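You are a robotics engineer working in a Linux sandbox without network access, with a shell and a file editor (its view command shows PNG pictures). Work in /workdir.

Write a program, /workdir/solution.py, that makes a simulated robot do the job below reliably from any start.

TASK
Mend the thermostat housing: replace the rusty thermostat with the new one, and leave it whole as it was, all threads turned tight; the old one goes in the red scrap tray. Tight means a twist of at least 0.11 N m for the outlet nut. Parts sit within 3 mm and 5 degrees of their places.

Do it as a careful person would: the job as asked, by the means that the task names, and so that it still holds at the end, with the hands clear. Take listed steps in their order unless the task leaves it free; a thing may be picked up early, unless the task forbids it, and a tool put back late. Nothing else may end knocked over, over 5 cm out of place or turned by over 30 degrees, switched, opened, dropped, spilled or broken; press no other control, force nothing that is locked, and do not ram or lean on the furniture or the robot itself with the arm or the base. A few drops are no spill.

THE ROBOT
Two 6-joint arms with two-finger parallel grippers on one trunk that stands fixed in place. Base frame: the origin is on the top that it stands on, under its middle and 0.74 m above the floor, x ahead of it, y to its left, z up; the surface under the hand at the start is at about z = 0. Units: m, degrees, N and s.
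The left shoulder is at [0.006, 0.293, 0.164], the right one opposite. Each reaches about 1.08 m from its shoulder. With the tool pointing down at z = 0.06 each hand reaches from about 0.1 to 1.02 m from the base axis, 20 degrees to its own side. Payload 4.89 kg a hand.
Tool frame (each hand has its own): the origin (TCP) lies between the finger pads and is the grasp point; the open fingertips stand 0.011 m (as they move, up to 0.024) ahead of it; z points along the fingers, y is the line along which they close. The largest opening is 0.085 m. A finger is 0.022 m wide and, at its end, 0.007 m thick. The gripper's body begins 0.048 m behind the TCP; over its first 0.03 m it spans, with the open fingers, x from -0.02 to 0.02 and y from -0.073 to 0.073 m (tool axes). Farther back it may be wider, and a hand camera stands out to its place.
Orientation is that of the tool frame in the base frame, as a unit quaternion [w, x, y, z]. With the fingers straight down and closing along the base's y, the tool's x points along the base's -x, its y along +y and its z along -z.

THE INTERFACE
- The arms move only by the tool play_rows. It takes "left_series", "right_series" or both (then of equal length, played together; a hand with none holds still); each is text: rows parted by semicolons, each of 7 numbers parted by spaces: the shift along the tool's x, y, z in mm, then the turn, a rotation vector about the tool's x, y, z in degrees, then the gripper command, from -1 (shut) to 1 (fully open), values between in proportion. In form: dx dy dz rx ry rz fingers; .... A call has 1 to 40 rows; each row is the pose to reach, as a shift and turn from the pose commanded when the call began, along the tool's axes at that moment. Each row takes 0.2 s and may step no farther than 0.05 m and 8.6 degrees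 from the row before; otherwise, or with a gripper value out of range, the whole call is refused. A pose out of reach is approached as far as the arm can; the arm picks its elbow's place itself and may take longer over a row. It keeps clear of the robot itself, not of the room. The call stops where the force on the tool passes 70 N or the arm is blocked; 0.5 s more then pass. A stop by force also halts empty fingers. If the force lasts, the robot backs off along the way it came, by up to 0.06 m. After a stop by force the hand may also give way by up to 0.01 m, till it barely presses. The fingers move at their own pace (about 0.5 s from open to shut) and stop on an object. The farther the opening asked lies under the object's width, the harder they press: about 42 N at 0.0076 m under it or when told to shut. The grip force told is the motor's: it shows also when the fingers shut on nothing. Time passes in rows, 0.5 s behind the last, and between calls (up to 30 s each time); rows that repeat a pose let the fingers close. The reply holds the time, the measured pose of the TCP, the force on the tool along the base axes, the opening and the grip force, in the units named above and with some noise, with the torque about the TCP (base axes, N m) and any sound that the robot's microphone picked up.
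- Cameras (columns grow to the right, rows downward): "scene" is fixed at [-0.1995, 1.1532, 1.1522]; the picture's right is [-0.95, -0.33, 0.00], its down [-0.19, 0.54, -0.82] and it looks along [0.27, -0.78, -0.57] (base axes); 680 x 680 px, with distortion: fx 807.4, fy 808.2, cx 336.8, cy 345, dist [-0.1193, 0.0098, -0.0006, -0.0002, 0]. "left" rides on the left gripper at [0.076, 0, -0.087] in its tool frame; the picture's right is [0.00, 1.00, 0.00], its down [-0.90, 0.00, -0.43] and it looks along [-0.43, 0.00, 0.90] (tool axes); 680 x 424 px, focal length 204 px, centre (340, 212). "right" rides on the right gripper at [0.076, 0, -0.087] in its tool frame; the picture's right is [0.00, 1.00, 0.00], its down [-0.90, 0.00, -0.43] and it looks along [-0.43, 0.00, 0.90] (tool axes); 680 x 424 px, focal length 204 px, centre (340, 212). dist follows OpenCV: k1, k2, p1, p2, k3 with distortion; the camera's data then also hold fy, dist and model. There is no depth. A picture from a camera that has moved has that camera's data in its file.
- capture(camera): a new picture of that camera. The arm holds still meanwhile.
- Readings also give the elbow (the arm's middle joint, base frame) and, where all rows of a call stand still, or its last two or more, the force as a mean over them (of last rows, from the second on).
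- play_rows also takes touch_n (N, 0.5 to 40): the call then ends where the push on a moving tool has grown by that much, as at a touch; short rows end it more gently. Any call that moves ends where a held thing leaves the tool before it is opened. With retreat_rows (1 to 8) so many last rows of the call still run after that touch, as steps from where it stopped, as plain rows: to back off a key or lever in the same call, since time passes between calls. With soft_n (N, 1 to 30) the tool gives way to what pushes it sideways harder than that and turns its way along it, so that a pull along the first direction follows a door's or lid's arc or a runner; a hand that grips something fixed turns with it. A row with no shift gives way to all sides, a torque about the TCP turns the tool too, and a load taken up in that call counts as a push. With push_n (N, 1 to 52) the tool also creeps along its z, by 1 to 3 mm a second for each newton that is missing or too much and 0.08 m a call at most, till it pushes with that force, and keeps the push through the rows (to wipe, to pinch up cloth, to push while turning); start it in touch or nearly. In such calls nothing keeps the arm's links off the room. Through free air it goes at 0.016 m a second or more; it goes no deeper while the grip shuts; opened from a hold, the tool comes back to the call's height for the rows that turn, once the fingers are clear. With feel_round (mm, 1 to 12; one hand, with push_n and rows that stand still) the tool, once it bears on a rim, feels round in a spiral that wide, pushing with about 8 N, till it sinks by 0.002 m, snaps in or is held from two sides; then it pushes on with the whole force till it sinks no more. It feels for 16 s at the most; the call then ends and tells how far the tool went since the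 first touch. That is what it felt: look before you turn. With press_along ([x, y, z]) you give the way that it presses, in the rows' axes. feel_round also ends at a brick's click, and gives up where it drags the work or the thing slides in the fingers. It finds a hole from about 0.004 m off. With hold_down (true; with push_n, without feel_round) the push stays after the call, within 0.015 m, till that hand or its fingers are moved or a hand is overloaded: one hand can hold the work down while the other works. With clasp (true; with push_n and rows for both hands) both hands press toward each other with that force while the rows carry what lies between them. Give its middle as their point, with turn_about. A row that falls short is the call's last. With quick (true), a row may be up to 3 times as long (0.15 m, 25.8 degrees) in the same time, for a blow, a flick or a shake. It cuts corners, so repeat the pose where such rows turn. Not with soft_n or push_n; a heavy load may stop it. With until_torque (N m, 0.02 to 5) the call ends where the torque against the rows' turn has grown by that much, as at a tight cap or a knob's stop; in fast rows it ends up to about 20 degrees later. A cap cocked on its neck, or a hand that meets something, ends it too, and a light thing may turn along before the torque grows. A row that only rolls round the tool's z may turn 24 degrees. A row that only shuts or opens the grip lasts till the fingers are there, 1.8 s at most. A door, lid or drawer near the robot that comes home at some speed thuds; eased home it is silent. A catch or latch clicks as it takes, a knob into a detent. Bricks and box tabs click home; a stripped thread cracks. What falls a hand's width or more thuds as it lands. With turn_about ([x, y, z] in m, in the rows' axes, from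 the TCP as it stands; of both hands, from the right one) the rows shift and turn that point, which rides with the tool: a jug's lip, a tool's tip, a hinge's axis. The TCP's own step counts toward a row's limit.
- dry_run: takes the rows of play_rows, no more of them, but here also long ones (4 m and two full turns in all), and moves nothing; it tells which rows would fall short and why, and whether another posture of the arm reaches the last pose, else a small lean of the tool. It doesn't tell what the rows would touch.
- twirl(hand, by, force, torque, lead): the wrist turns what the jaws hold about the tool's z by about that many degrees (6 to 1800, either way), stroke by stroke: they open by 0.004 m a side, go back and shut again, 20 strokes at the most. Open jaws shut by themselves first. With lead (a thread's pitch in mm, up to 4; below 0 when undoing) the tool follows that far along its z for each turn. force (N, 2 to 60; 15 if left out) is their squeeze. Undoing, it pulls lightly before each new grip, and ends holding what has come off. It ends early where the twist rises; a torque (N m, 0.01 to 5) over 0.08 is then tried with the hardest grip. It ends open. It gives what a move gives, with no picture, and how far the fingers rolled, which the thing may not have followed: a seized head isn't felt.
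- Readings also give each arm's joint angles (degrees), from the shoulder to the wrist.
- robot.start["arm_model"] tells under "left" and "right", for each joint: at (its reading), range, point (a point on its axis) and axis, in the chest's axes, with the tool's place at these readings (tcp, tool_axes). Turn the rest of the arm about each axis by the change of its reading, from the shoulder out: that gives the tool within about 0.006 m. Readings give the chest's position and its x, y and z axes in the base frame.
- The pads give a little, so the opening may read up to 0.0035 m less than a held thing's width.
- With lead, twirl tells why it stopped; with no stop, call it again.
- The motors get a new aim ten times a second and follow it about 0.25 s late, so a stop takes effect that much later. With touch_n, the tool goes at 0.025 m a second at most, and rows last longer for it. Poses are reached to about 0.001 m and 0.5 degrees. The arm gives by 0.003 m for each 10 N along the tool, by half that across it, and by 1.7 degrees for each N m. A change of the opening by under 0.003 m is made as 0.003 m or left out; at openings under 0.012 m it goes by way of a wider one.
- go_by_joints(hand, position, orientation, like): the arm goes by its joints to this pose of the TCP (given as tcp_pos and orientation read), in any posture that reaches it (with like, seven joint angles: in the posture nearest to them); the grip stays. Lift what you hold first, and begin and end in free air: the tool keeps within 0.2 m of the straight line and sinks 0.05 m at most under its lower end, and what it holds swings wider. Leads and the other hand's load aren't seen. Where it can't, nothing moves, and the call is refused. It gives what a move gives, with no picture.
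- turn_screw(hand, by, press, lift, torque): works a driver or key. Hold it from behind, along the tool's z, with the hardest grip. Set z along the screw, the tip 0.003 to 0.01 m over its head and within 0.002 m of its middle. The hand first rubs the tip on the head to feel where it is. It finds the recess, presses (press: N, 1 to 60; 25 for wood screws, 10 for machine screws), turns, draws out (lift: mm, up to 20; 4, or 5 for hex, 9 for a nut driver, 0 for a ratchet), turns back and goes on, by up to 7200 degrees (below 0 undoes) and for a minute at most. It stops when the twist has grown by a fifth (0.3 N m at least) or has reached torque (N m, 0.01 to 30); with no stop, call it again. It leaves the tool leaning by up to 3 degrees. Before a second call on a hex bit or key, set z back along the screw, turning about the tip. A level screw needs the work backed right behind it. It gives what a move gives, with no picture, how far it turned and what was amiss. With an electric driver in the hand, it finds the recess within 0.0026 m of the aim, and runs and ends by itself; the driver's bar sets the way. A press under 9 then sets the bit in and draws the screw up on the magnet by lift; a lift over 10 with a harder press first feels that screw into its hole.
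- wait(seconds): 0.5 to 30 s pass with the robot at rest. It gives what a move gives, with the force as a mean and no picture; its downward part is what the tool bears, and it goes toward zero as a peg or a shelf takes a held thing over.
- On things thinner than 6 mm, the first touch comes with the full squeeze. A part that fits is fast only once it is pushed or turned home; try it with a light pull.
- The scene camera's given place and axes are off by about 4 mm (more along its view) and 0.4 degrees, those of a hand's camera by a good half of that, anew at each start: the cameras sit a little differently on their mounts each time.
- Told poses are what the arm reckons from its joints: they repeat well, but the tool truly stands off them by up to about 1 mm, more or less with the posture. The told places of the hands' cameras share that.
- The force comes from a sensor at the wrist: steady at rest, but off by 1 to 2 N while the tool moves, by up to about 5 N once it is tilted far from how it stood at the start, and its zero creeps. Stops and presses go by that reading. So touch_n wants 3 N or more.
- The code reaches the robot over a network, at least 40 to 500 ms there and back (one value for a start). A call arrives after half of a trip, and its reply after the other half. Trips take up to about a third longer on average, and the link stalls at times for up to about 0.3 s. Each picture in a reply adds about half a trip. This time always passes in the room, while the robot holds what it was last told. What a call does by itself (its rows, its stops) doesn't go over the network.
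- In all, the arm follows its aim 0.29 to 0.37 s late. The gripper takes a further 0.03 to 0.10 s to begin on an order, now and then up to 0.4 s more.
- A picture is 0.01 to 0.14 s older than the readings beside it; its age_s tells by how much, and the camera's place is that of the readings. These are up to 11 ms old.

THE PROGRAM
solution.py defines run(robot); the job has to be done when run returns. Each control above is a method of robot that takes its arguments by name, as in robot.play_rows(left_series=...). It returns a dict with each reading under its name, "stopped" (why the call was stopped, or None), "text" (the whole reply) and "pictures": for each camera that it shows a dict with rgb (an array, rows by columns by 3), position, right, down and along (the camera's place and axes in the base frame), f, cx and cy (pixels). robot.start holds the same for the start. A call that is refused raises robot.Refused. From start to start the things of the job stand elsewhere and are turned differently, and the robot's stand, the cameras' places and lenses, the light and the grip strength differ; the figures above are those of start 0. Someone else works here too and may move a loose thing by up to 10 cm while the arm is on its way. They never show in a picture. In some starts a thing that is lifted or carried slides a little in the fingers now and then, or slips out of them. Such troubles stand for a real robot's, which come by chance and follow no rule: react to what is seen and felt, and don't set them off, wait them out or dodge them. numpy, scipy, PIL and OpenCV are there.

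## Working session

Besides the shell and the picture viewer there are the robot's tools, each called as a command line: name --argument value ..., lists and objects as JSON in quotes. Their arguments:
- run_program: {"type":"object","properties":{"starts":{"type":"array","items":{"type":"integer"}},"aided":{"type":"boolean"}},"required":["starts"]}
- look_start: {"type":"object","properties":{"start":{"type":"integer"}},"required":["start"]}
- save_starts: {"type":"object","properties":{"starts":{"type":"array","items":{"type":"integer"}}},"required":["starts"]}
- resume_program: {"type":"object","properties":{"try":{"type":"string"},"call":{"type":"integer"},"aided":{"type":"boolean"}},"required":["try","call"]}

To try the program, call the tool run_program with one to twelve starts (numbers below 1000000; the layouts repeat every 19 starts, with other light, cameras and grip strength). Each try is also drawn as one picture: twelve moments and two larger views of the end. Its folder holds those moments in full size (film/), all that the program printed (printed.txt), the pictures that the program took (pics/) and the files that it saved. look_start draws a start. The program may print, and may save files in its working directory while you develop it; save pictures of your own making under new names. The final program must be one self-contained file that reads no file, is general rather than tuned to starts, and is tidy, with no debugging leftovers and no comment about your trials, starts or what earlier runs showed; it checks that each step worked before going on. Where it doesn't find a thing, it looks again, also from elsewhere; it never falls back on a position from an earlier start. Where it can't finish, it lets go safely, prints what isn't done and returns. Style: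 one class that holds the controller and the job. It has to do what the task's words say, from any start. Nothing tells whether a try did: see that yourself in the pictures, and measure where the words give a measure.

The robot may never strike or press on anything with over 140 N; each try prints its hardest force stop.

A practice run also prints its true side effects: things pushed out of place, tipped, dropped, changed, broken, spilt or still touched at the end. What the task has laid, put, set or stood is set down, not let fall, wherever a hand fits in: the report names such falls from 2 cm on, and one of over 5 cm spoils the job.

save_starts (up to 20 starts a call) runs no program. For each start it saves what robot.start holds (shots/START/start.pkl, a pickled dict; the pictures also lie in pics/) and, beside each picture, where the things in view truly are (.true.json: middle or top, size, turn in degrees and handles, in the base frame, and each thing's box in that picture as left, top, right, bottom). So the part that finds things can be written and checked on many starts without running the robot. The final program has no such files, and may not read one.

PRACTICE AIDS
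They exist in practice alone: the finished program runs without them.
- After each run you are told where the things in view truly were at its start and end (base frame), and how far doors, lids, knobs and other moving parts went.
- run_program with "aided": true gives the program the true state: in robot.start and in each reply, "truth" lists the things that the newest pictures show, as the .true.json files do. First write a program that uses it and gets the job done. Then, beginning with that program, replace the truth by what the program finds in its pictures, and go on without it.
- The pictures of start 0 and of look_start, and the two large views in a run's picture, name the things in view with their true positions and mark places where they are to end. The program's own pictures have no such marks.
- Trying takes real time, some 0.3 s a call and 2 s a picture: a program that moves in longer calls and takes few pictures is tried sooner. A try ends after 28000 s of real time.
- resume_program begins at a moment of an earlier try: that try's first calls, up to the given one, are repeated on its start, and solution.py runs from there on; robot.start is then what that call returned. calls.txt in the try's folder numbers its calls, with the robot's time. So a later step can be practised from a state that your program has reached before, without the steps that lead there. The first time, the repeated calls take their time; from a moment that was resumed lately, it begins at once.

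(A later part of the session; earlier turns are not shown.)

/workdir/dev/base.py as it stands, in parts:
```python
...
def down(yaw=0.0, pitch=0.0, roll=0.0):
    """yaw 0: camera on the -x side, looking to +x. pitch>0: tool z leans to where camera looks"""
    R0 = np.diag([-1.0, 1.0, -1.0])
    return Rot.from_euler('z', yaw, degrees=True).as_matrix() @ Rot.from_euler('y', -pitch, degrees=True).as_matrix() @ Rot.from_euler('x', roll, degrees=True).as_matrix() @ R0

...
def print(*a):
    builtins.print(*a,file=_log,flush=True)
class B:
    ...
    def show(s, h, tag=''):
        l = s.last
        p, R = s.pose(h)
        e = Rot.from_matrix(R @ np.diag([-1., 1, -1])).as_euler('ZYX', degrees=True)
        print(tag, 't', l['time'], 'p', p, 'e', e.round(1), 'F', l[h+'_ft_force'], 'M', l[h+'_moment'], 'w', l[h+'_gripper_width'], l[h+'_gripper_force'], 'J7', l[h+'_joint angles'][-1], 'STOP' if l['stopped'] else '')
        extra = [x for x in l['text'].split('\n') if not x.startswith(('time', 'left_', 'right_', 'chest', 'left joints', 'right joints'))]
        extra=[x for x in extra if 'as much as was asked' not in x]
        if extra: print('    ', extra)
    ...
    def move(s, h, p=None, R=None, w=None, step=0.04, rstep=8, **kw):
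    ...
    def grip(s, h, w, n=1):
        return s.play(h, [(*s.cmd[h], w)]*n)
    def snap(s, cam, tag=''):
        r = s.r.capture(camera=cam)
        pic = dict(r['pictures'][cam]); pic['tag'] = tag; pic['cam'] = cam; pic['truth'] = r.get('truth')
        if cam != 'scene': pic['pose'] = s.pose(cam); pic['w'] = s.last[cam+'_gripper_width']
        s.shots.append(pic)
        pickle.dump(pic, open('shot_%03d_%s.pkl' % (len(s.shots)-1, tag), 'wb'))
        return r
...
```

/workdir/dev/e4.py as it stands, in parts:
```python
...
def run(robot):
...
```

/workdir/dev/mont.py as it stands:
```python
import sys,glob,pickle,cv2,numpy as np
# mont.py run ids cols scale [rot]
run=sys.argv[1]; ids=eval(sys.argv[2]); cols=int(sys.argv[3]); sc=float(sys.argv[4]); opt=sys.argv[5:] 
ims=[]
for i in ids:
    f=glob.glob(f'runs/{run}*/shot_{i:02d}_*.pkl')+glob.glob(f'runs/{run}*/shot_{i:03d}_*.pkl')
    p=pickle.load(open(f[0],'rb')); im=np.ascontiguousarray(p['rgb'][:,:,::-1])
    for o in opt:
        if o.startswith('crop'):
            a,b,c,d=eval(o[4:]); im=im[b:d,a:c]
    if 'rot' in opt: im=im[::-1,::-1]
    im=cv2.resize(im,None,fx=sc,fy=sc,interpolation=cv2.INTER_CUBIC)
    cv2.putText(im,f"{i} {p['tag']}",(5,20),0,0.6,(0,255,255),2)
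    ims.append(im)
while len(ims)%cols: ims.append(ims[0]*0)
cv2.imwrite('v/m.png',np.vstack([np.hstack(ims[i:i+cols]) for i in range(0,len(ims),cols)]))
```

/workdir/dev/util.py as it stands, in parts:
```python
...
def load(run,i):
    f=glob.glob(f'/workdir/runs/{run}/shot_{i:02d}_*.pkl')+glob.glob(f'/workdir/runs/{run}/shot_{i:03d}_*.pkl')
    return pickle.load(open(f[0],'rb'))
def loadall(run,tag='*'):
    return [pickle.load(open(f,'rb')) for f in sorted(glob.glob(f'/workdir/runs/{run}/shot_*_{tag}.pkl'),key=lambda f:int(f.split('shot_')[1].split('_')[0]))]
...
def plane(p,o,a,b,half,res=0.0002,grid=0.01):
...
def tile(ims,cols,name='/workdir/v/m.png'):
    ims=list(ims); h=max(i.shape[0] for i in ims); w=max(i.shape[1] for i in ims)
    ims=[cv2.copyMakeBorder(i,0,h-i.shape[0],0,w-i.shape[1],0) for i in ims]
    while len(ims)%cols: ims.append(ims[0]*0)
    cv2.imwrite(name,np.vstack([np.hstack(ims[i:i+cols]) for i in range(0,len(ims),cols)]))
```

```bash
cd /workdir && for s in 4 5; do echo == $s; grep "held" runs/011_start$s/log.txt | awk '{$1="";print}' | sed -e 's/\[0[^]]*\]//' -e 's/ w .* t / t /' | uniq -w 60 | head -40; done
```

```text
== 4
 outlet nut  -6.0 0 rel [-0.6 0.3 20.9] t 123.6
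 outlet nut  30.0 0 rel [-0.4 0.8 20.2] t 129.9
 outlet nut  -59.0 0 rel [-0.1 0.4 21.5] t 233.5
 outlet nut  -89.0 0 rel [-0.3 0.7 21.9] t 239.3
 outlet nut  -54.0 0 rel [-0. 0.4 21.1] t 346.2
 outlet nut  -150.0 0 rel [ 1. 0.7 22. ] t 353.6
 water outlet  -90.0 0 rel [-15.6 0.1 27.2] t 372.6
 water outlet  -90.0 0 rel [-15.8 -0.1 27.5] t 375.6
 water outlet  -90.0 0 rel [-15.8 0.8 27. ] t 382.1
 rusty thermostat  -90.0 0 rel [-0.4 -0.4 36.3] t 408.5
 rusty thermostat  -90.0 0 rel [-0.7 -0.2 36.7] t 411.7
 rusty thermostat  -90.0 0 rel [-0.4 0.7 36.4] t 422.9
 new thermostat  27.0 0 rel [ 0.3 0.5 37.3] t 456.5
 new thermostat  -90.0 0 rel [ 1.1 -0.3 37.5] t 464.0
 new thermostat  -90.0 0 rel [ 0.1 -0.2 37.3] t 470.5
 water outlet  -90.0 0 rel [-15.1 -0.1 26. ] t 487.8
 water outlet  -90.0 0 rel [-15.4 0.3 26.2] t 494.6
 outlet gasket  -90.0 0 rel [-4.3 0.4 58.1] t 494.6
 water outlet  -90.0 0 rel [-15.5 0.3 25.8] t 500.9
 outlet nut  30.0 0 rel [-0.1 0.8 21.8] t 514.2
 outlet nut  -6.0 0 rel [-0.4 0.1 22.2] t 520.6
 outlet nut  -6.0 0 rel [-0.4 0.1 22.6] t 525.6
 outlet nut  -65.0 0 rel [-0.4 -0.1 22.4] t 529.0
 outlet nut  55.0 0 rel [ 0.1 -0.1 21.4] t 541.9
 outlet nut  174.0 0 rel [ 0.5 0.1 21. ] t 605.8
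 outlet nut  -21.0 0 rel [ 0.6 -0. 21.2] t 670.8
 outlet nut  -89.0 0 rel [-0.4 0.6 20.6] t 685.9
 outlet nut  -60.0 0 rel [ 0.4 0.5 21.2] t 691.8
 outlet nut  -60.0 0 rel [-0.1 0.4 21.3] t 696.7
 outlet nut  -119.0 0 rel [ 0.4 0.3 21.1] t 700.1
 outlet nut  -1.0 0 rel [ 0.7 0.1 21.5] t 712.9
 outlet nut  119.0 0 rel [ 0.7 0.2 21.1] t 778.2
 outlet nut  -75.0 0 rel [ 0.8 0.5 21.2] t 841.6
 outlet nut  -150.0 0 rel [-0.3 0.5 22.9] t 857.5
 outlet nut  -54.0 0 rel [-1. -0.3 22.4] t 865.1
 outlet nut  -54.0 0 rel [-0.4 -0.1 23.5] t 870.0
 outlet nut  -114.0 0 rel [-0.2 0.4 23.2] t 873.5
 outlet nut  6.0 0 rel [ 0. 0.4 21. ] t 886.2
 outlet nut  126.0 0 rel [ 0.2 0.4 20.1] t 951.4
 outlet nut  -70.0 0 rel [-0.3 0.1 20.8] t 1015.5
== 5
 outlet nut  -66.0 0 rel [-0.1 0.1 21. ] t 106.0
 outlet nut  -31.0 0 rel [-0. 0.2 21.8] t 110.3
 outlet nut  -60.0 0 rel [-0. 0.1 21.6] t 204.9
 outlet nut  -90.0 0 rel [ 0.4 0.1 21.5] t 209.5
 outlet nut  -56.0 0 rel [ 0.1 -0.4 21. ] t 304.7
 outlet nut  -151.0 0 rel [ 0.3 -0.2 21.3] t 310.4
 water outlet  -90.0 0 rel [-16. 0.1 27.7] t 323.5
 water outlet  -90.0 0 rel [-16.1 0. 27.7] t 325.6
 water outlet  -90.0 0 rel [-16.1 -0.2 27.9] t 329.7
 rusty thermostat  -90.0 0 rel [ 0.3 -0.4 36.6] t 347.9
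 rusty thermostat  -90.0 0 rel [ 0.2 -0. 36.6] t 350.3
 rusty thermostat  -90.0 0 rel [-0.1 0.5 40.5] t 357.8
 new thermostat  -74.0 0 rel [ 0.3 0.2 36.7] t 383.2
 new thermostat  -90.0 0 rel [-0.2 -0.3 37.3] t 386.9
 new thermostat  -90.0 0 rel [ 0.2 -0.2 36.8] t 392.6
 water outlet  -90.0 0 rel [-15.4 0.1 25.3] t 405.6
 water outlet  -90.0 0 rel [-14.9 0.2 25.4] t 409.8
 outlet gasket  -90.0 0 rel [-4.8 0.2 58.3] t 409.8
 water outlet  -90.0 0 rel [-15.9 0.2 25.5] t 414.7
 outlet nut  -30.0 0 rel [ 0.5 -0.1 22.4] t 424.1
 outlet nut  -65.0 0 rel [ 0.2 -0.4 22. ] t 428.6
 outlet nut  -65.0 0 rel [ 0.1 0.2 23.1] t 432.2
 outlet nut  -126.0 0 rel [ 0.3 0.2 22.9] t 434.8
 outlet nut  -5.0 0 rel [ 0.3 0.1 20.9] t 446.5
 outlet nut  115.0 0 rel [ 0.6 0.3 20.6] t 509.2
 outlet nut  -83.0 0 rel [ 0.3 -0.1 21. ] t 561.3
 outlet nut  -90.0 0 rel [ 0.5 -0.2 22.8] t 571.4
 outlet nut  -60.0 0 rel [ 0.1 0.3 22.9] t 576.0
 outlet nut  -60.0 0 rel [ 0.2 -0.1 23.3] t 579.6
 outlet nut  -120.0 0 rel [ 0.1 -0.1 23.1] t 582.4
 outlet nut  1.0 0 rel [-0.2 0. 20.8] t 593.5
 outlet nut  119.0 0 rel [ 0.2 0.2 20.6] t 654.3
 outlet nut  -79.0 0 rel [ 0.3 -0.2 20.7] t 705.5
 outlet nut  -151.0 0 rel [ 0.5 -0.6 19.8] t 715.9
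 outlet nut  -55.0 0 rel [ 0.9 -0.2 19.5] t 721.8
 outlet nut  -55.0 0 rel [-0.6 -0. 20.9] t 725.5
 outlet nut  -115.0 0 rel [-0.6 -0.4 20.6] t 728.1
 outlet nut  6.0 0 rel [-0.6 0.1 21.4] t 739.2
 outlet nut  126.0 0 rel [-0.4 0.1 21.4] t 802.1
 outlet nut  -73.0 0 rel [-0.5 0. 21.2] t 855.2
```

```bash
cd /workdir && sed -n 50,66p runs/011_start8/log.txt | cut -c1-200; grep -n -B3 -A3 "passed its" runs/011_start3/log.txt | head -24| cut -c1-200; grep -n "32[4-8]\.[0-9]" runs/011_start8/calls.txt | cut -c1-300 | head; python dev/mont.py 011_start8 "[15,16]" 2 1 rot
```

```text
tot 1955 t 307.7 p [0.3061 0.0164 0.1144] e [95.5  0.   0. ] F [0.1, -0.4, 0.1] M [0.06, -0.01, -0.02] w 0.0133 16.7 J7 137.6 
tot 2195 t 316.5 p [0.3059 0.0165 0.1151] e [95.6 -0.   0.2] F [0.3, -0.2, 0.1] M [0.03, 0.04, 0.01] w 0.0133 16.5 J7 137.8 
pull t 317.9 p [0.3061 0.0169 0.1183] e [95.6 -0.   0.2] F [0.4, -0.8, 0.0] M [0.11, 0.06, 0.0] w 0.0133 27.2 J7 137.7 
off t 319.1 p [0.3056 0.0167 0.1302] e [95.6 -0.   0.2] F [0.1, -0.4, -0.7] M [0.06, 0.02, -0.01] w 0.0133 27.4 J7 137.7 
    held outlet nut [0.306, 0.017, 0.109] -53.0 0 rel [-0.3 -0.5 21.2] w 0.0133 27.4 t 319.1
    held outlet nut [0.33, 0.21, 0.02] -149.0 0 rel [-0.4  0.5 22.1] w 0.0133 28.0 t 325.3
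ODD t 327.7 p [0.3299 0.21   0.0329] e [ 0.1 -0.3 -0.7] F [0.1, 0.4, 1.4] M [-0.05, -0.03, 0.02] w 0.0133 27.6 J7 14.5 STOP
     ['stops so far: 1, the hardest at 86 N', 'stopped in row 9 (left hand): the force on the tool passed its limit at 86 N (the readings are from after the stop); the commanded pose is now the measur
lower t 327.7 p [0.3299 0.21   0.0329] e [ 0.1 -0.3 -0.7] F [0.1, 0.4, 1.4] M [-0.05, -0.03, 0.02] w 0.0133 27.6 J7 14.5 STOP
     ['stops so far: 1, the hardest at 86 N', 'stopped in row 9 (left hand): the force on the tool passed its limit at 86 N (the readings are from after the stop); the commanded pose is now the measur
    nutset outlet nut [0.33, 0.211, 0.006] -150.0 0 rel [-0.2  0.6 51.2] w 0.0299 0.0 t 329.8
outlet t 338.8 p [0.3303 0.0692 0.1344] e [ 0.2 -0.   0.1] F [-0.3, 0.4, 0.6] M [0.06, -0.08, 0.05] w 0.0335 27.6 J7 35.0 
     ['stops so far: 1, the hardest at 86 N']
    held water outlet [0.346, 0.07, 0.109] -90.0 0 rel [-15.7   0.7  25.4] w 0.0335 27.6 t 338.8
lift t 341.1 p [0.3303 0.0692 0.1682] e [0.1 0.1 0.2] F [0.4, -0.1, -2.5] M [0.02, 0.06, -0.02] w 0.0335 27.5 J7 35.0 
     ['stops so far: 1, the hardest at 86 N']
    held water outlet [0.346, 0.07, 0.143] -90.0 0 rel [-15.8   0.7  25.2] w 0.0335 27.5 t 341.1
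133-    held outlet nut [0.256, 0.023, 0.086] -77.0 0 rel [ 0.3  0.  22.4] w 0.0143 26.9 t 605.7
134-    nutdone outlet nut [0.256, 0.023, 0.086] -77.0 0 rel [ 0.3  0.2 43.9] w 0.0223 0.1 t 608.4
135-ODD t 614.3 p [0.2803 0.1098 0.0655] e [ 0.1  0.1 -0.1] F [-1.0, 1.0, 1.6] M [-0.11, -0.18, 0.02] w 0.0304 0.0 J7 34.0 STOP
136:     ['stops so far: 1, the hardest at 109 N', 'stopped in row 4 (left hand): the force on the tool passed its limit at 109 N (the readings are from after the stop); the commanded pose is now the 
137-    nutback outlet nut [0.279, 0.112, 0.006] -100.0 0 rel [ 1.2  2.3 59.5] w 0.0304 0.0 t 614.3
138-    nutback outlet nut [0.279, 0.112, 0.006] -100.0 0 rel [-0.3 -0.3 54.5] w 0.0301 0.1 t 618.2
139-    held outlet nut [0.279, 0.112, 0.006] -100.0 0 rel [-0.3  0.5 43.3] w 0.0 21.7 t 621.5
89:89 325.3 s play_rows
90:90 325.4 s capture
91:91 327.7 s play_rows
92:92 328.9 s play_rows
```

View /workdir/v/m.png

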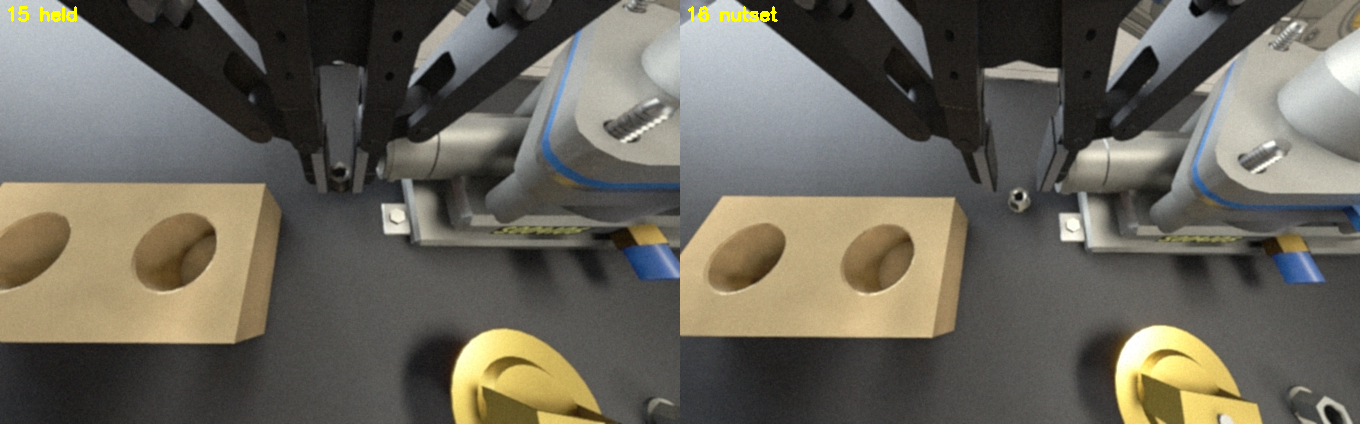

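```bash
cd /workdir && cat > dev/data.py <<'E'
import glob,json,os,pickle,sys
sys.path.insert(0,'/workdir/dev')
from util import *
RUNS=[f'008_start{s}' for s in (1,6,11,12,13)]+['009_start2']+[f'011_start{s}' for s in (0,3,4,5,7,8,9,10,14,15,16,17)]
def truth0(s):
    T={}
    for f in glob.glob(f'/workdir/shots/{s%19}/pics/*.true.json'):
        for t in json.load(open(f))['things']:
            if 'centre' in t: T[t['name']]=t
    return T
def Hof(run):
    return np.array(truth0(int(run.split('start')[1]))['water outlet']['centre'])-[0.016,0,0.109]
E
python - <<'E'
import sys; sys.path.insert(0,'dev')
from data import *
ims=[]
for r in RUNS:
    p=load(r,0)
    im=plane(p,[0.3,0.05,0],[0,-1,0],[-1,0,0],0.5,res=0.0028,grid=0)[60:290]
    cv2.putText(im,r[4:],(5,20),0,0.6,(0,255,255),2); ims.append(im)
tile(ims,5)
print({k:v for k,v in p.items() if k not in('rgb','truth')})
E
```

```text
{'position': array([0.4469, 0.0504, 0.4711]), 'right': array([ 0.0029,  1.    , -0.0012]), 'down': array([ 1.    , -0.0029,  0.0024]), 'along': array([ 0.0024, -0.0012, -1.    ]), 'f': 203.9, 'cx': 340.0, 'cy': 212.0, 'age_s': 0.046, 'tag': 'survey', 'cam': 'left', 'pose': (array([0.4792, 0.0502, 0.36  ]), array([[-0.9041,  0.0043, -0.4273],
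       [ 0.0035,  1.    ,  0.0028],
       [ 0.4273,  0.0011, -0.9041]])), 'w': 0.0853}
```

View /workdir/v/m.png

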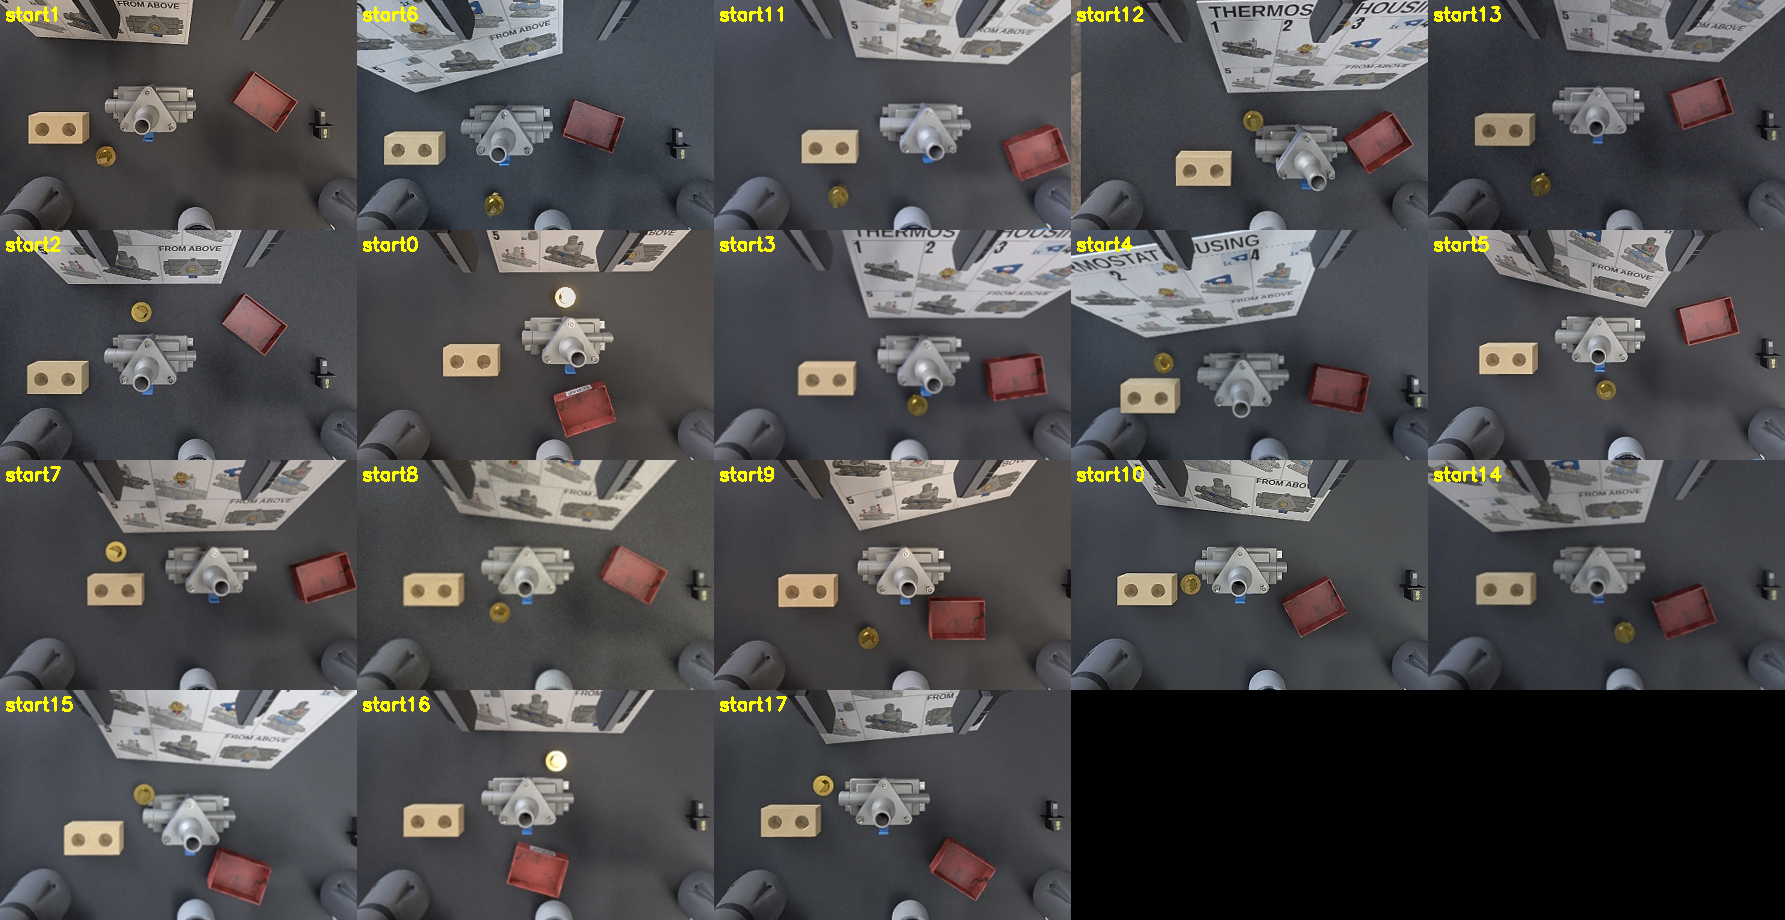

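```bash
cd /workdir && cat > dev/e5.py <<'E'
def run(robot):
    b=B(robot)
    R=down(90,64.5); cam=np.array([0.40,-0.20,0.50])
    b.move('left',[0.40,0.12,0.40],down(0),w=0.013)
    b.move('right',[0.45,-0.25,0.45],down(90))
    b.move('right',cam-R@[0.076,0,-0.087],R); b.show('right')
    b.snap('right','side')
    b.move('left',R=down(-90)); b.snap('right','back')
    b.move('left',R=down(90)); b.snap('right','front')
    b.grip('left',0.03,3); b.snap('right','front')
    b.grip('left',0.06,3); b.snap('right','front')
    b.grip('left',0.085,3); b.snap('right','front')
E
cat dev/base.py dev/e5.py > solution.py
```

```text
(no output)
```

run_program --starts '[0]' --aided true

```text
start 0: the program ran to its end; ended at 27 s after 14 calls; force stops 0; side effects: none; picture: runs/012_start0/film.png
truly, at the start (base frame, m): new thermostat middle [0.447, -0.027, 0.026], turned -93.0 degrees; outlet gasket middle [0.335, -0.03, 0.077], turned -90.0 degrees; water outlet middle [0.346, -0.03, 0.109], turned -90.0 degrees; outlet nut middle [0.386, -0.03, 0.086], turned -90.0 degrees; outlet nut middle [0.306, 0.023, 0.086], turned -90.0 degrees; outlet nut middle [0.306, -0.083, 0.086], turned -90.0 degrees; leaflet middle [0.613, -0.059, 0.133], turned -90.0 degrees; thermostat stand middle [0.28, 0.22, 0.017], turned -90.0 degrees
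truly, at the end (base frame, m): new thermostat middle [0.447, -0.027, 0.026], turned -93.0 degrees; outlet gasket middle [0.335, -0.03, 0.077], turned -90.0 degrees; water outlet middle [0.346, -0.03, 0.109], turned -90.0 degrees; outlet nut middle [0.386, -0.03, 0.086], turned -90.0 degrees; outlet nut middle [0.306, 0.023, 0.086], turned -90.0 degrees; outlet nut middle [0.306, -0.083, 0.086], turned -90.0 degrees; red scrap tray top [0.147, -0.08, 0.004], turned 108.0 degrees; thermostat stand middle [0.28, 0.22, 0.017], turned -90.0 degrees; leaflet middle [0.613, -0.059, 0.133], turned -90.0 degrees
```

```bash
cd /workdir && python - <<'E'
import sys; sys.path.insert(0,'dev')
from data import *
ims=[]
for p in loadall('012_start0'):
    p['rgb']=(255*(p['rgb']/255.)**0.6).astype(np.uint8)
    ims.append(plane(p,[0.40,0.12,0.50],[1,0,0],[0,0,-1],0.14,res=0.0005,grid=0.02))
tile(ims,3)
E
```

```text
(no output)
```

View /workdir/v/m.png

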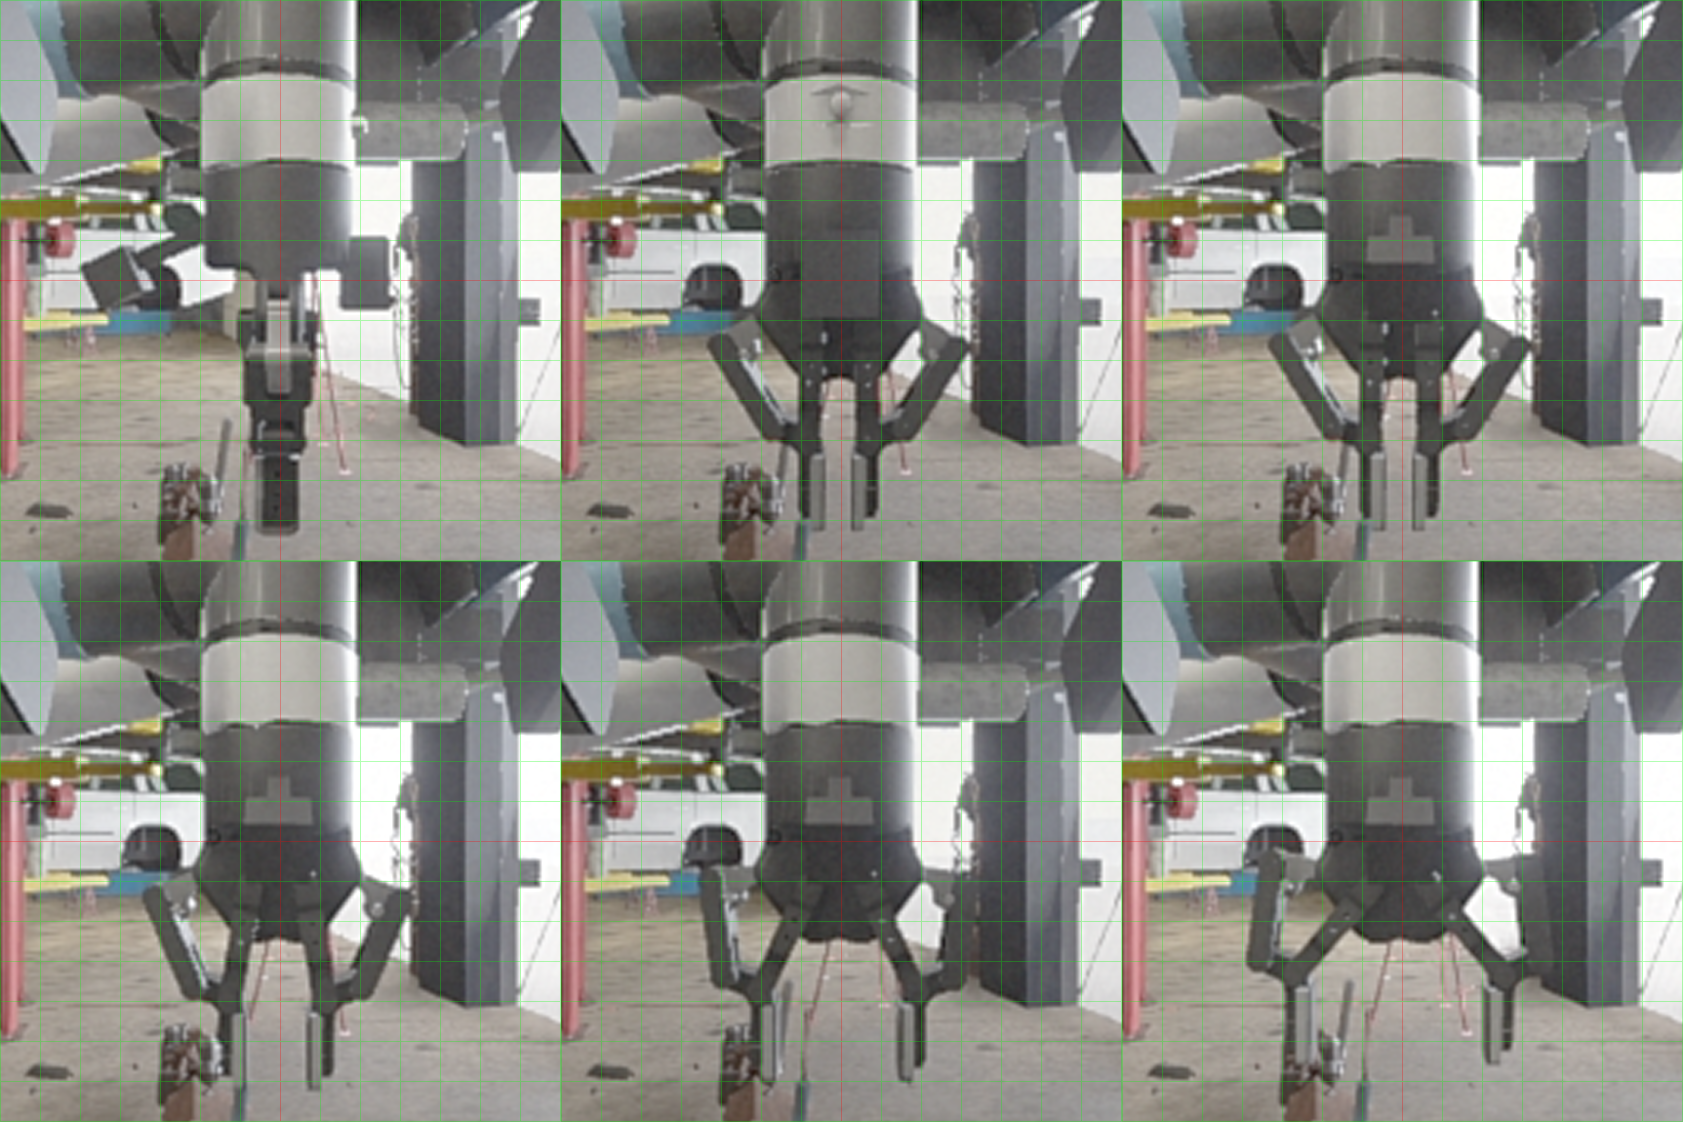

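```bash
cd /workdir && cat > dev/vis.py <<'E'
import numpy as np, cv2
from scipy.spatial.transform import Rotation
from scipy.optimize import least_squares
from scipy import ndimage
STUDS=np.array([[-0.024,0.053,0],[0.056,0,0],[-0.024,-0.053,0]])
def spin(a): return Rotation.from_euler('z',a,degrees=True).as_matrix()
def ring(r,z,centre=(0,0),n=36,span=(0,360)):
    a=np.radians(np.linspace(*span,n,endpoint=False))[:,None]+[0,0.01]
    return np.stack([centre[0]+r*np.cos(a),centre[1]+r*np.sin(a),np.full_like(a,z)],-1)
def line(a,b,n=12):
    t=((np.arange(n)+0.5)/n)[:,None,None]+np.array([[0],[0.001]])
    return np.array(a)*(1-t)+np.array(b)*t
def triangle(z,r=0.013):
    E=[]
    ang=lambda a,b: np.degrees(np.arctan2(b[0]-a[0],a[1]-b[1]))
    for i in range(3):
        a,b,c=STUDS[i-2],STUDS[i-1],STUDS[i]
        o=spin(ang(a,b))@[r,0,z]
        E+=[line(a+o,b+o,24),ring(r,z,b,8,(ang(a,b),ang(a,b)-(ang(a,b)-ang(b,c))%360))]
    return np.concatenate(E)
def view(p,mount=np.zeros(6)):
    v=dict(p); im=np.log(p['rgb'].astype(np.float32)+25)
    v['log']=cv2.GaussianBlur(im,(0,0),0.7)
    gx,gy=[cv2.Sobel(v['log'],-1,*d)/8 for d in ((1,0),(0,1))]
    xx,yy,xy=(gx*gx).mean(2),(gy*gy).mean(2),(gx*gy).mean(2)
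    v['grain']=np.dstack([xx-yy,2*xy])/(xx+yy+0.025**2)[...,None]
    v['axes']=np.column_stack([p['right'],p['down'],p['along']]); v['mount']=mount
    return v
def eye(v,mount=None):
    m=v['mount'] if mount is None else mount
    return v['position']+v['axes']@m[:3], v['axes']@Rotation.from_rotvec(m[3:]).as_matrix()
def project(v,P,mount=None):
    o,A=eye(v,mount); q=(P-o)@A
    return q[...,:2]/np.maximum(q[...,2:],1e-3)*v['f']+[v['cx']-0.5,v['cy']-0.5]
def sample(im,uv):
    flat=uv.reshape(-1,2).astype(np.float32); n=len(flat)
    flat=np.resize(flat,(-(-n//1000),1000,2))
    return cv2.remap(im,flat,None,cv2.INTER_LINEAR).reshape(-1,*im.shape[2:])[:n].reshape(*uv.shape[:-1],*im.shape[2:])
def normals(uv):
    t=uv[...,1,:]-uv[...,0,:]
    return t[...,::-1]*[1,-1]/(np.linalg.norm(t,axis=-1,keepdims=True)+1e-12)
def score(v,E,blur=0):
    uv=project(v,E); n=normals(uv)
    g=sample(cv2.GaussianBlur(v['grain'],(0,0),blur) if blur else v['grain'],uv[...,0,:])
    return (g[...,0]*(n[...,0]**2-n[...,1]**2)+2*g[...,1]*n[...,0]*n[...,1]).mean(-1)
def visible(v,E,solids,t,R):
    o=(eye(v)[0]-t)@R; P=E[:,0]; d=o-P; d/=np.linalg.norm(d,axis=1,keepdims=True)
    Q=P[:,None]+d[:,None]*np.geomspace(0.001,0.12,50)[:,None]
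    hid=np.zeros(len(P),bool)
    for x,y,r,z0,z1 in solids:
        hid|=((np.hypot(Q[...,0]-x,Q[...,1]-y)<r)&(Q[...,2]>z0)&(Q[...,2]<z1)).any(1)
    return ~hid
def match(v,E,reach,mount=None):
    uv=project(v,E,mount); n=normals(uv); uv=uv[:,0]
    s=np.arange(-reach-0.5,reach+0.51,0.25)
    prof=sample(v['log'],uv[:,None]+n[:,None]*s[:,None])
    g=np.linalg.norm(prof[:,4:]-prof[:,:-4],axis=-1); s=s[2:-2]
    peak=np.pad((g[:,1:-1]>=g[:,:-2])&(g[:,1:-1]>=g[:,2:]),((0,0),(1,1)))
    k=np.argmax(peak*np.sqrt(g)*np.exp(-0.5*(s/reach)**2),1); i=np.arange(len(k))
    w=peak[i,k]*np.clip(g[i,k]/0.08-0.2,0,1)
    return uv+n*s[k,None],n,w
def fit(views,E,solids,t,R,free=(1,1,0,0,0,1),mount=None,reaches=(5,3,2,1.5)):
    prior=np.r_[np.array(free)*[0.01,0.01,0.01,0.2,0.2,0.2],np.zeros(6) if mount is None else [0.003]*3+[0.005]*3]
    on=prior>0
    def unpack(x):
        y=np.zeros(12); y[on]=x*prior[on]
        return t+y[:3],Rotation.from_rotvec(y[3:6]).as_matrix()@R,None if mount is None else y[6:]
    x=np.zeros(on.sum())
    if mount is not None: x[-6:]=mount/prior[6:]
    for reach in reaches:
        t1,R1,m=unpack(x); M=[]
        for v in views:
            e=E[visible(v,E,solids,t1,R1)]; M.append((v,e[:,0],*match(v,e@R1.T+t1,reach,m)))
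        def res(x):
            t1,R1,m=unpack(x)
            return np.concatenate([w*((project(v,P@R1.T+t1,m)-uv)*n).sum(1) for v,P,uv,n,w in M])
        s=reach/4
        def rob(x):
            r=res(x); return np.r_[np.sign(r)*s*np.sqrt(np.log1p((r/s)**2)),x]
        x=least_squares(rob,x,diff_step=1e-4,max_nfev=25).x
    w=np.concatenate([m[-1] for m in M])
    return (*unpack(x),np.mean(w*(abs(res(x))<0.75*w))),M,res(x)
E
cat > dev/t1.py <<'E'
import sys; sys.path.insert(0,'/workdir/dev')
from data import *
from vis import *
import time
NECK=np.concatenate([ring(0.0125,0.147,n=24),ring(0.016,0.147,n=24)])
OUT=np.concatenate([triangle(0.08),NECK])
SOL=[(0,0,0.027,0.08,0.097),(0,0,0.022,0.08,0.107),(0,0,0.018,0.08,0.1455)]+[(s[0],s[1],0.008,0.08,0.092) for s in STUDS]
ims=[]
for r in RUNS:
    H=Hof(r); t0=time.time()
    v=view(load(r,0))
    G=np.stack(np.meshgrid(np.arange(0.1,0.55,0.002),np.arange(-0.35,0.4,0.002),[0]),-1)[:,:,0]
    s=score(v,G[:,:,None,None]+NECK[::2],0.7)
    k=np.argsort(-(s*(s==ndimage.maximum_filter(s,5))).ravel())[:30]; C=G.reshape(-1,3)[k]
    yaws=np.arange(-180,180,2); Es=np.array([OUT@spin(a).T for a in yaws])
    s2=score(v,C[:,None,None,None]+Es,0.7); i,j=np.unravel_index(s2.argmax(),s2.shape)
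    far=np.linalg.norm(C-C[i],axis=1)>0.03
    print(r,i,yaws[j],((C[i]-H)*1000)[:2].round(1),s2.max().round(2),s2[far].max().round(2),s2[i,abs(yaws)>20].max().round(2),end=' | ')
    V=[view(load(r,i)) for i in range(0,5)]
    (t,R,m,q),M,res=fit(V,OUT,SOL,C[i],spin(yaws[j]),mount=np.zeros(6),reaches=(7,5,3,2,1.5,1.5))
    print(((t-H)*1000)[:2].round(1),np.degrees(R[1,0]).round(2),(m[:3]*1000).round(1),np.degrees(m[3:]).round(2),q.round(2),round(time.time()-t0,1))
    if len(ims)<10:
      for v,P,uv,n,w in M:
        c=project(v,t+[0,0,0.1],m).round().astype(int); S=2.5; hw=75
        im=cv2.resize(cv2.getRectSubPix(v['rgb'][...,::-1].copy(),(2*hw+1,2*hw+1),tuple(map(float,c))),None,fx=S,fy=S,interpolation=cv2.INTER_CUBIC)
        for a in project(v,P@R.T+t,m): cv2.circle(im,tuple(((a-c+hw+0.5)*S-0.5).round().astype(int)),1,(0,0,255),-1)
        ims.append(im)
tile(ims,5)
E
python dev/t1.py
```

```text
008_start1 0 0 [0. 0.] 0.79 0.3 0.56 | [ 0.8 -0.6] -0.04 [-0.6  1.2 -0.5] [ 0.12 -0.01 -0.07] 0.81 1.1
008_start6 0 0 [-4.  2.] 0.75 0.37 0.59 | [-0.2 -0.2] -0.15 [-1.6  1.6  1.2] [-0.11  0.    0.01] 0.83 0.7
008_start11 0 0 [ 0. -4.] 0.66 0.28 0.51 | [-0.  -0.2] 0.26 [3.9 1.7 0.8] [ 0.4  -0.02  0.04] 0.84 0.8
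008_start12 0 0 [-8. -2.] 0.62 0.34 0.44 | [-2.4 -0.8] 0.01 [0.6 1.  3.9] [-0.16 -0.11 -0.01] 0.55 1.0
008_start13 0 0 [-2.  0.] 0.73 0.33 0.56 | [-0.2 -0.1] -0.05 [0.3 2.  2.2] [-0.02  0.   -0.06] 0.83 0.7
009_start2 0 0 [-2.  0.] 0.72 0.36 0.58 | [-0.1  0.1] -0.02 [-0.5  0.8  3.6] [ 0.14  0.07 -0.05] 0.8 0.8
011_start0 0 0 [-4. -2.] 0.73 0.32 0.54 | [-0.3  0.1] 0.12 [2.  3.5 2.4] [ 0.11 -0.08  0.05] 0.8 0.7
011_start3 0 0 [-6.  0.] 0.65 0.29 0.49 | [-0.3 -0.2] 0.15 [0.7 2.6 4.9] [ 0.1  -0.15 -0.27] 0.76 0.7
011_start4 0 0 [-2. -4.] 0.73 0.37 0.56 | [ 0.1 -0.6] -0.05 [1.3 1.3 1.8] [0.17 0.27 0.16] 0.82 0.8
011_start5 0 0 [ 0. -4.] 0.78 0.3 0.55 | [-0.1 -0. ] 0.13 [ 1.8  2.7 -4.7] [0.12 0.27 0.05] 0.87 0.7
011_start7 0 0 [-2. -4.] 0.73 0.41 0.55 | Traceback (most recent call last):
  File "/workdir/dev/t1.py", line 19, in <module>
    V=[view(load(r,i)) for i in range(0,5)]
            ~~~~^^^^^
  File "/workdir/dev/util.py", line 5, in load
    return pickle.load(open(f[0],'rb'))
                            ~^^^
IndexError: list index out of range
```

View /workdir/v/m.png

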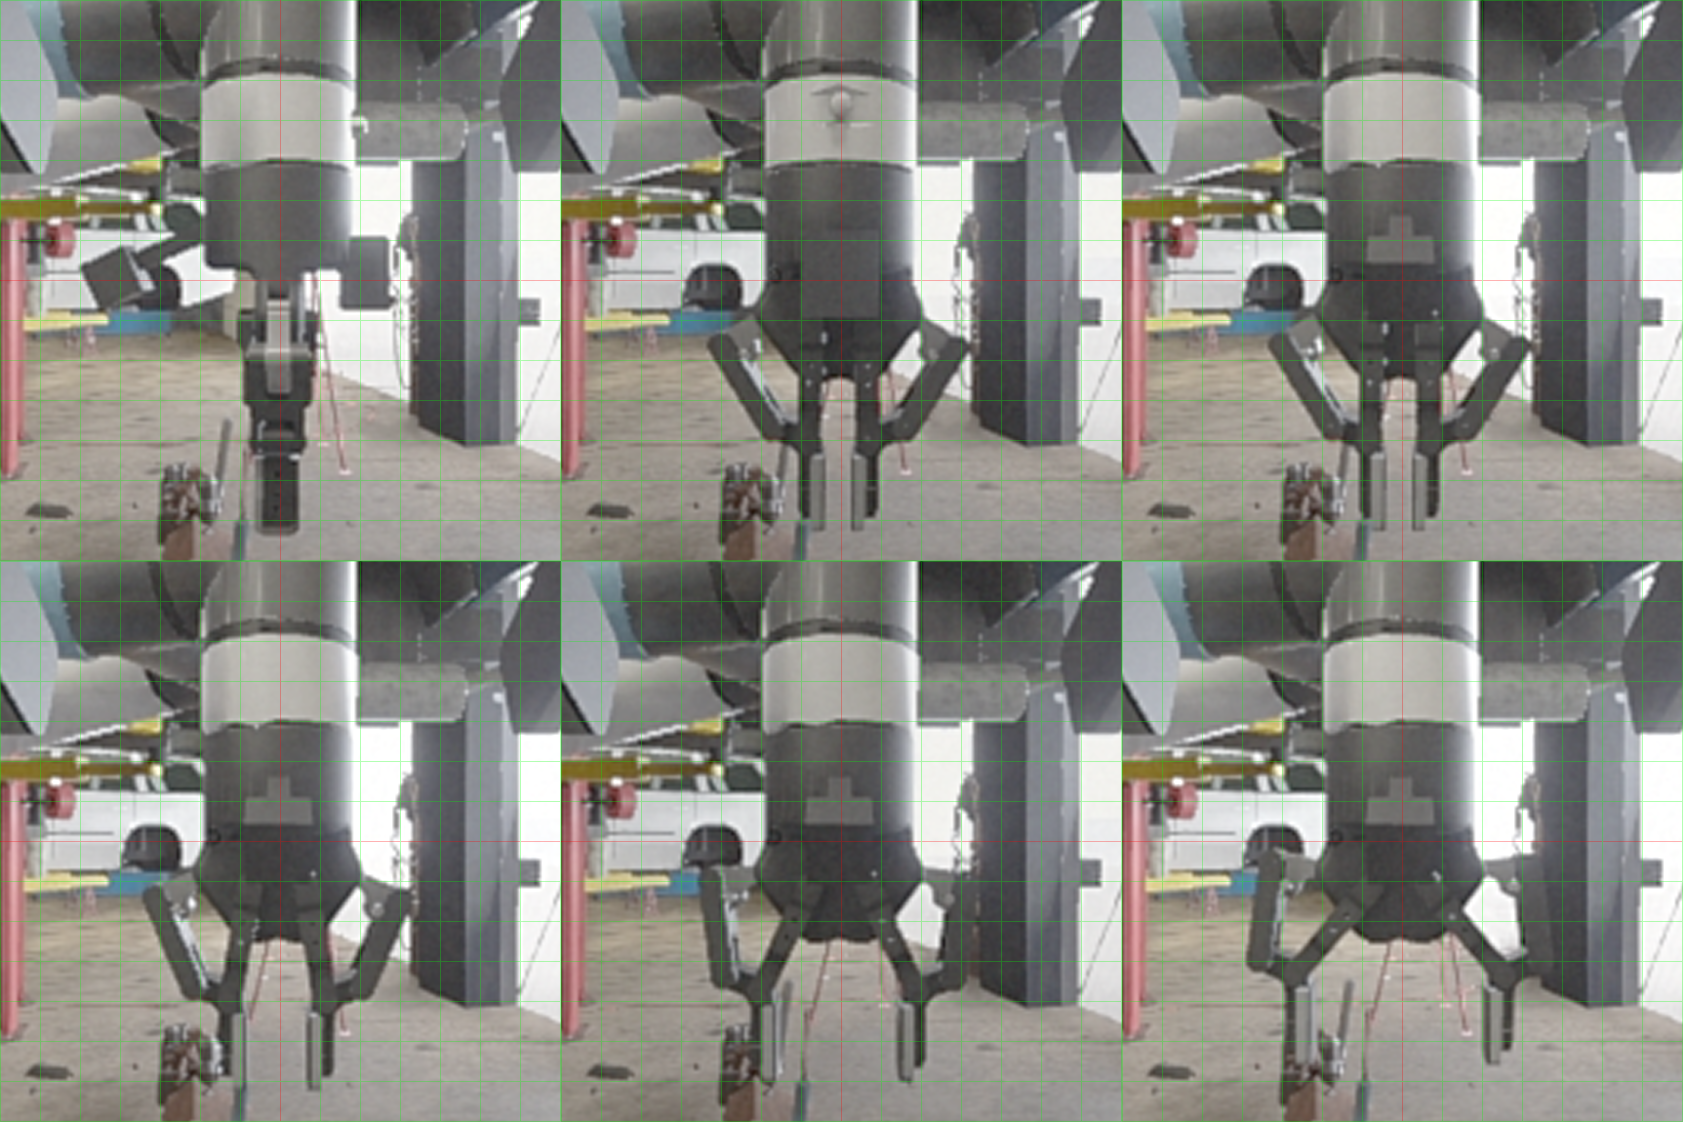

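```bash
cd /workdir && sed -i 's/(0,3,4,5,7,8,/(0,3,4,5,8,/' dev/data.py && cat >> dev/vis.py <<'E'
def grid(half,step):
    g=np.arange(-half,half+step/2,step)
    return np.stack(np.meshgrid(g,g,[0]),-1).reshape(-1,3)
def search(v,E,t,R,half,step,yaws=(0,)):
    G=t+grid(half,step); Rs=[spin(a)@R for a in yaws]
    s=np.array([score(v,G[:,None,None]+E@r.T,0.7) for r in Rs]); j,i=np.unravel_index(s.argmax(),s.shape)
    return G[i],Rs[j],s.max()
def calib(V,E,SOL,t,R):
    seen=[]
    for v in V:
        t1,R1,_=search(v,E[::2],t,R,0.012,0.001)
        (t1,R1,_,q),M,res=fit([v],E,SOL,t1,R1,free=(1,1,1,0,0,1),reaches=(3,2))
        seen.append(project(v,E[:,0]@R1.T+t1))
    def res(x):
        P=E[:,0]@(spin(x[2])@R).T+t+[x[0]/1000,x[1]/1000,0]
        return np.r_[np.ravel([project(v,P,x[3:]/1000)-uv for v,uv in zip(V,seen)]),x[3:]/3]
    x=least_squares(res,np.zeros(9),loss='soft_l1').x
    return fit(V,E,SOL,t+[x[0]/1000,x[1]/1000,0],spin(x[2])@R,mount=x[3:]/1000,reaches=(2,1.5,1.5))
E
sed -i 's/diff_step=1e-4,//' dev/vis.py
cat > dev/t2.py <<'E'
import sys; sys.path.insert(0,'/workdir/dev')
from data import *
from vis import *
import time
NECK=np.concatenate([ring(0.0125,0.147,n=24),ring(0.016,0.147,n=24)])
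OUT=np.concatenate([triangle(0.08),NECK])
SOL=[(0,0,0.027,0.08,0.097),(0,0,0.022,0.08,0.107),(0,0,0.018,0.08,0.1455)]+[(s[0],s[1],0.008,0.08,0.092) for s in STUDS]
ims=[]; ms=[]
for r in RUNS:
    H=Hof(r); t0=time.time()
    V=[view(load(r,i)) for i in range(0,5)]
    (t,R,m,q),M,res=calib(V,OUT,SOL,H+[0.004,0.004,0],spin(1))
    print(r,((t-H)*1000)[:2].round(1),np.degrees(R[1,0]).round(2),(m[:3]*1000).round(1),np.degrees(m[3:]).round(2),q.round(2),round(time.time()-t0,1)); ms.append(np.r_[(t-H)[:2],m]*1000)
    if len(ims)<8:
      for v,P,uv,n,w in M[1:]:
        c=project(v,t+[0,0,0.1],m).round().astype(int); S=3; hw=75
        im=cv2.resize(cv2.getRectSubPix(v['rgb'][...,::-1].copy(),(2*hw+1,2*hw+1),tuple(map(float,c))),None,fx=S,fy=S,interpolation=cv2.INTER_CUBIC)
        for a in project(v,P@R.T+t,m): cv2.circle(im,tuple(((a-c+hw+0.5)*S-0.5).round().astype(int)),1,(0,0,255),-1)
        ims.append(im)
tile(ims,4); print(np.mean(ms,0),np.std(ms,0))
E
python dev/t2.py
```

```text
008_start1 [ 0.8 -0.5] -0.05 [-0.7  1.2 -0.5] [ 0.12 -0.01 -0.06] 0.81 0.4
008_start6 [-0.2 -0.2] -0.14 [-1.7  1.6  1.2] [-0.11  0.01  0.01] 0.82 0.3
008_start11 [ 0.  -0.2] 0.27 [3.8 1.7 0.9] [ 0.4  -0.01  0.05] 0.83 0.3
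008_start12 [-0.1 -0. ] 0.1 [0.4 3.7 3.8] [-0.06  0.11 -0.12] 0.77 0.4
008_start13 [-0.2 -0.1] -0.06 [0.4 2.  2.2] [-0.02 -0.01 -0.06] 0.82 0.3
009_start2 [-0.1  0.1] -0.01 [-0.5  0.8  3.6] [ 0.14  0.05 -0.06] 0.8 0.3
011_start0 [-0.3  0.1] 0.15 [2.  3.5 2.4] [ 0.11 -0.08  0.04] 0.79 0.6
011_start3 [-0.3 -0.2] 0.16 [0.7 2.6 4.9] [ 0.11 -0.15 -0.27] 0.75 0.4
011_start4 [ 0.1 -0.6] -0.08 [1.4 1.3 1.9] [0.18 0.25 0.17] 0.82 0.4
011_start5 [-0.1 -0. ] 0.11 [ 1.9  2.7 -4.8] [0.12 0.26 0.07] 0.87 0.6
011_start8 [-0.1 -0.2] 0.05 [-0.1  2.1  5.6] [0.04 0.08 0.01] 0.8 0.4
011_start9 [ 0.1 -0.2] 0.12 [-0.1  1.9  7.9] [-0.   -0.07  0.09] 0.72 0.8
011_start10 [-0.4 -0.4] -0.19 [-0.8 -0.1  4.6] [-0.05 -0.07  0.08] 0.83 0.3
011_start14 [-0.6  0.1] -0.2 [1.9 1.7 2.1] [0.16 0.05 0.01] 0.84 0.7
011_start15 [0.2 0. ] -0.02 [-3.  -0.4  6.1] [-0.02 -0.    0.14] 0.83 0.3
011_start16 [-0.5 -0. ] -0.08 [1.2 2.8 3.9] [-0.01 -0.06 -0.01] 0.82 0.3
011_start17 [-0.8  0. ] 0.03 [ 0.8  4.7 -0.2] [ 0.01 -0.17  0.  ] 0.84 0.3
[-0.1435 -0.1444  0.4473  1.9881  2.6889  1.1545  0.1793  0.1134] [0.3533 0.206  1.5387 1.243  2.8743 2.0518 1.9916 1.749 ]
```

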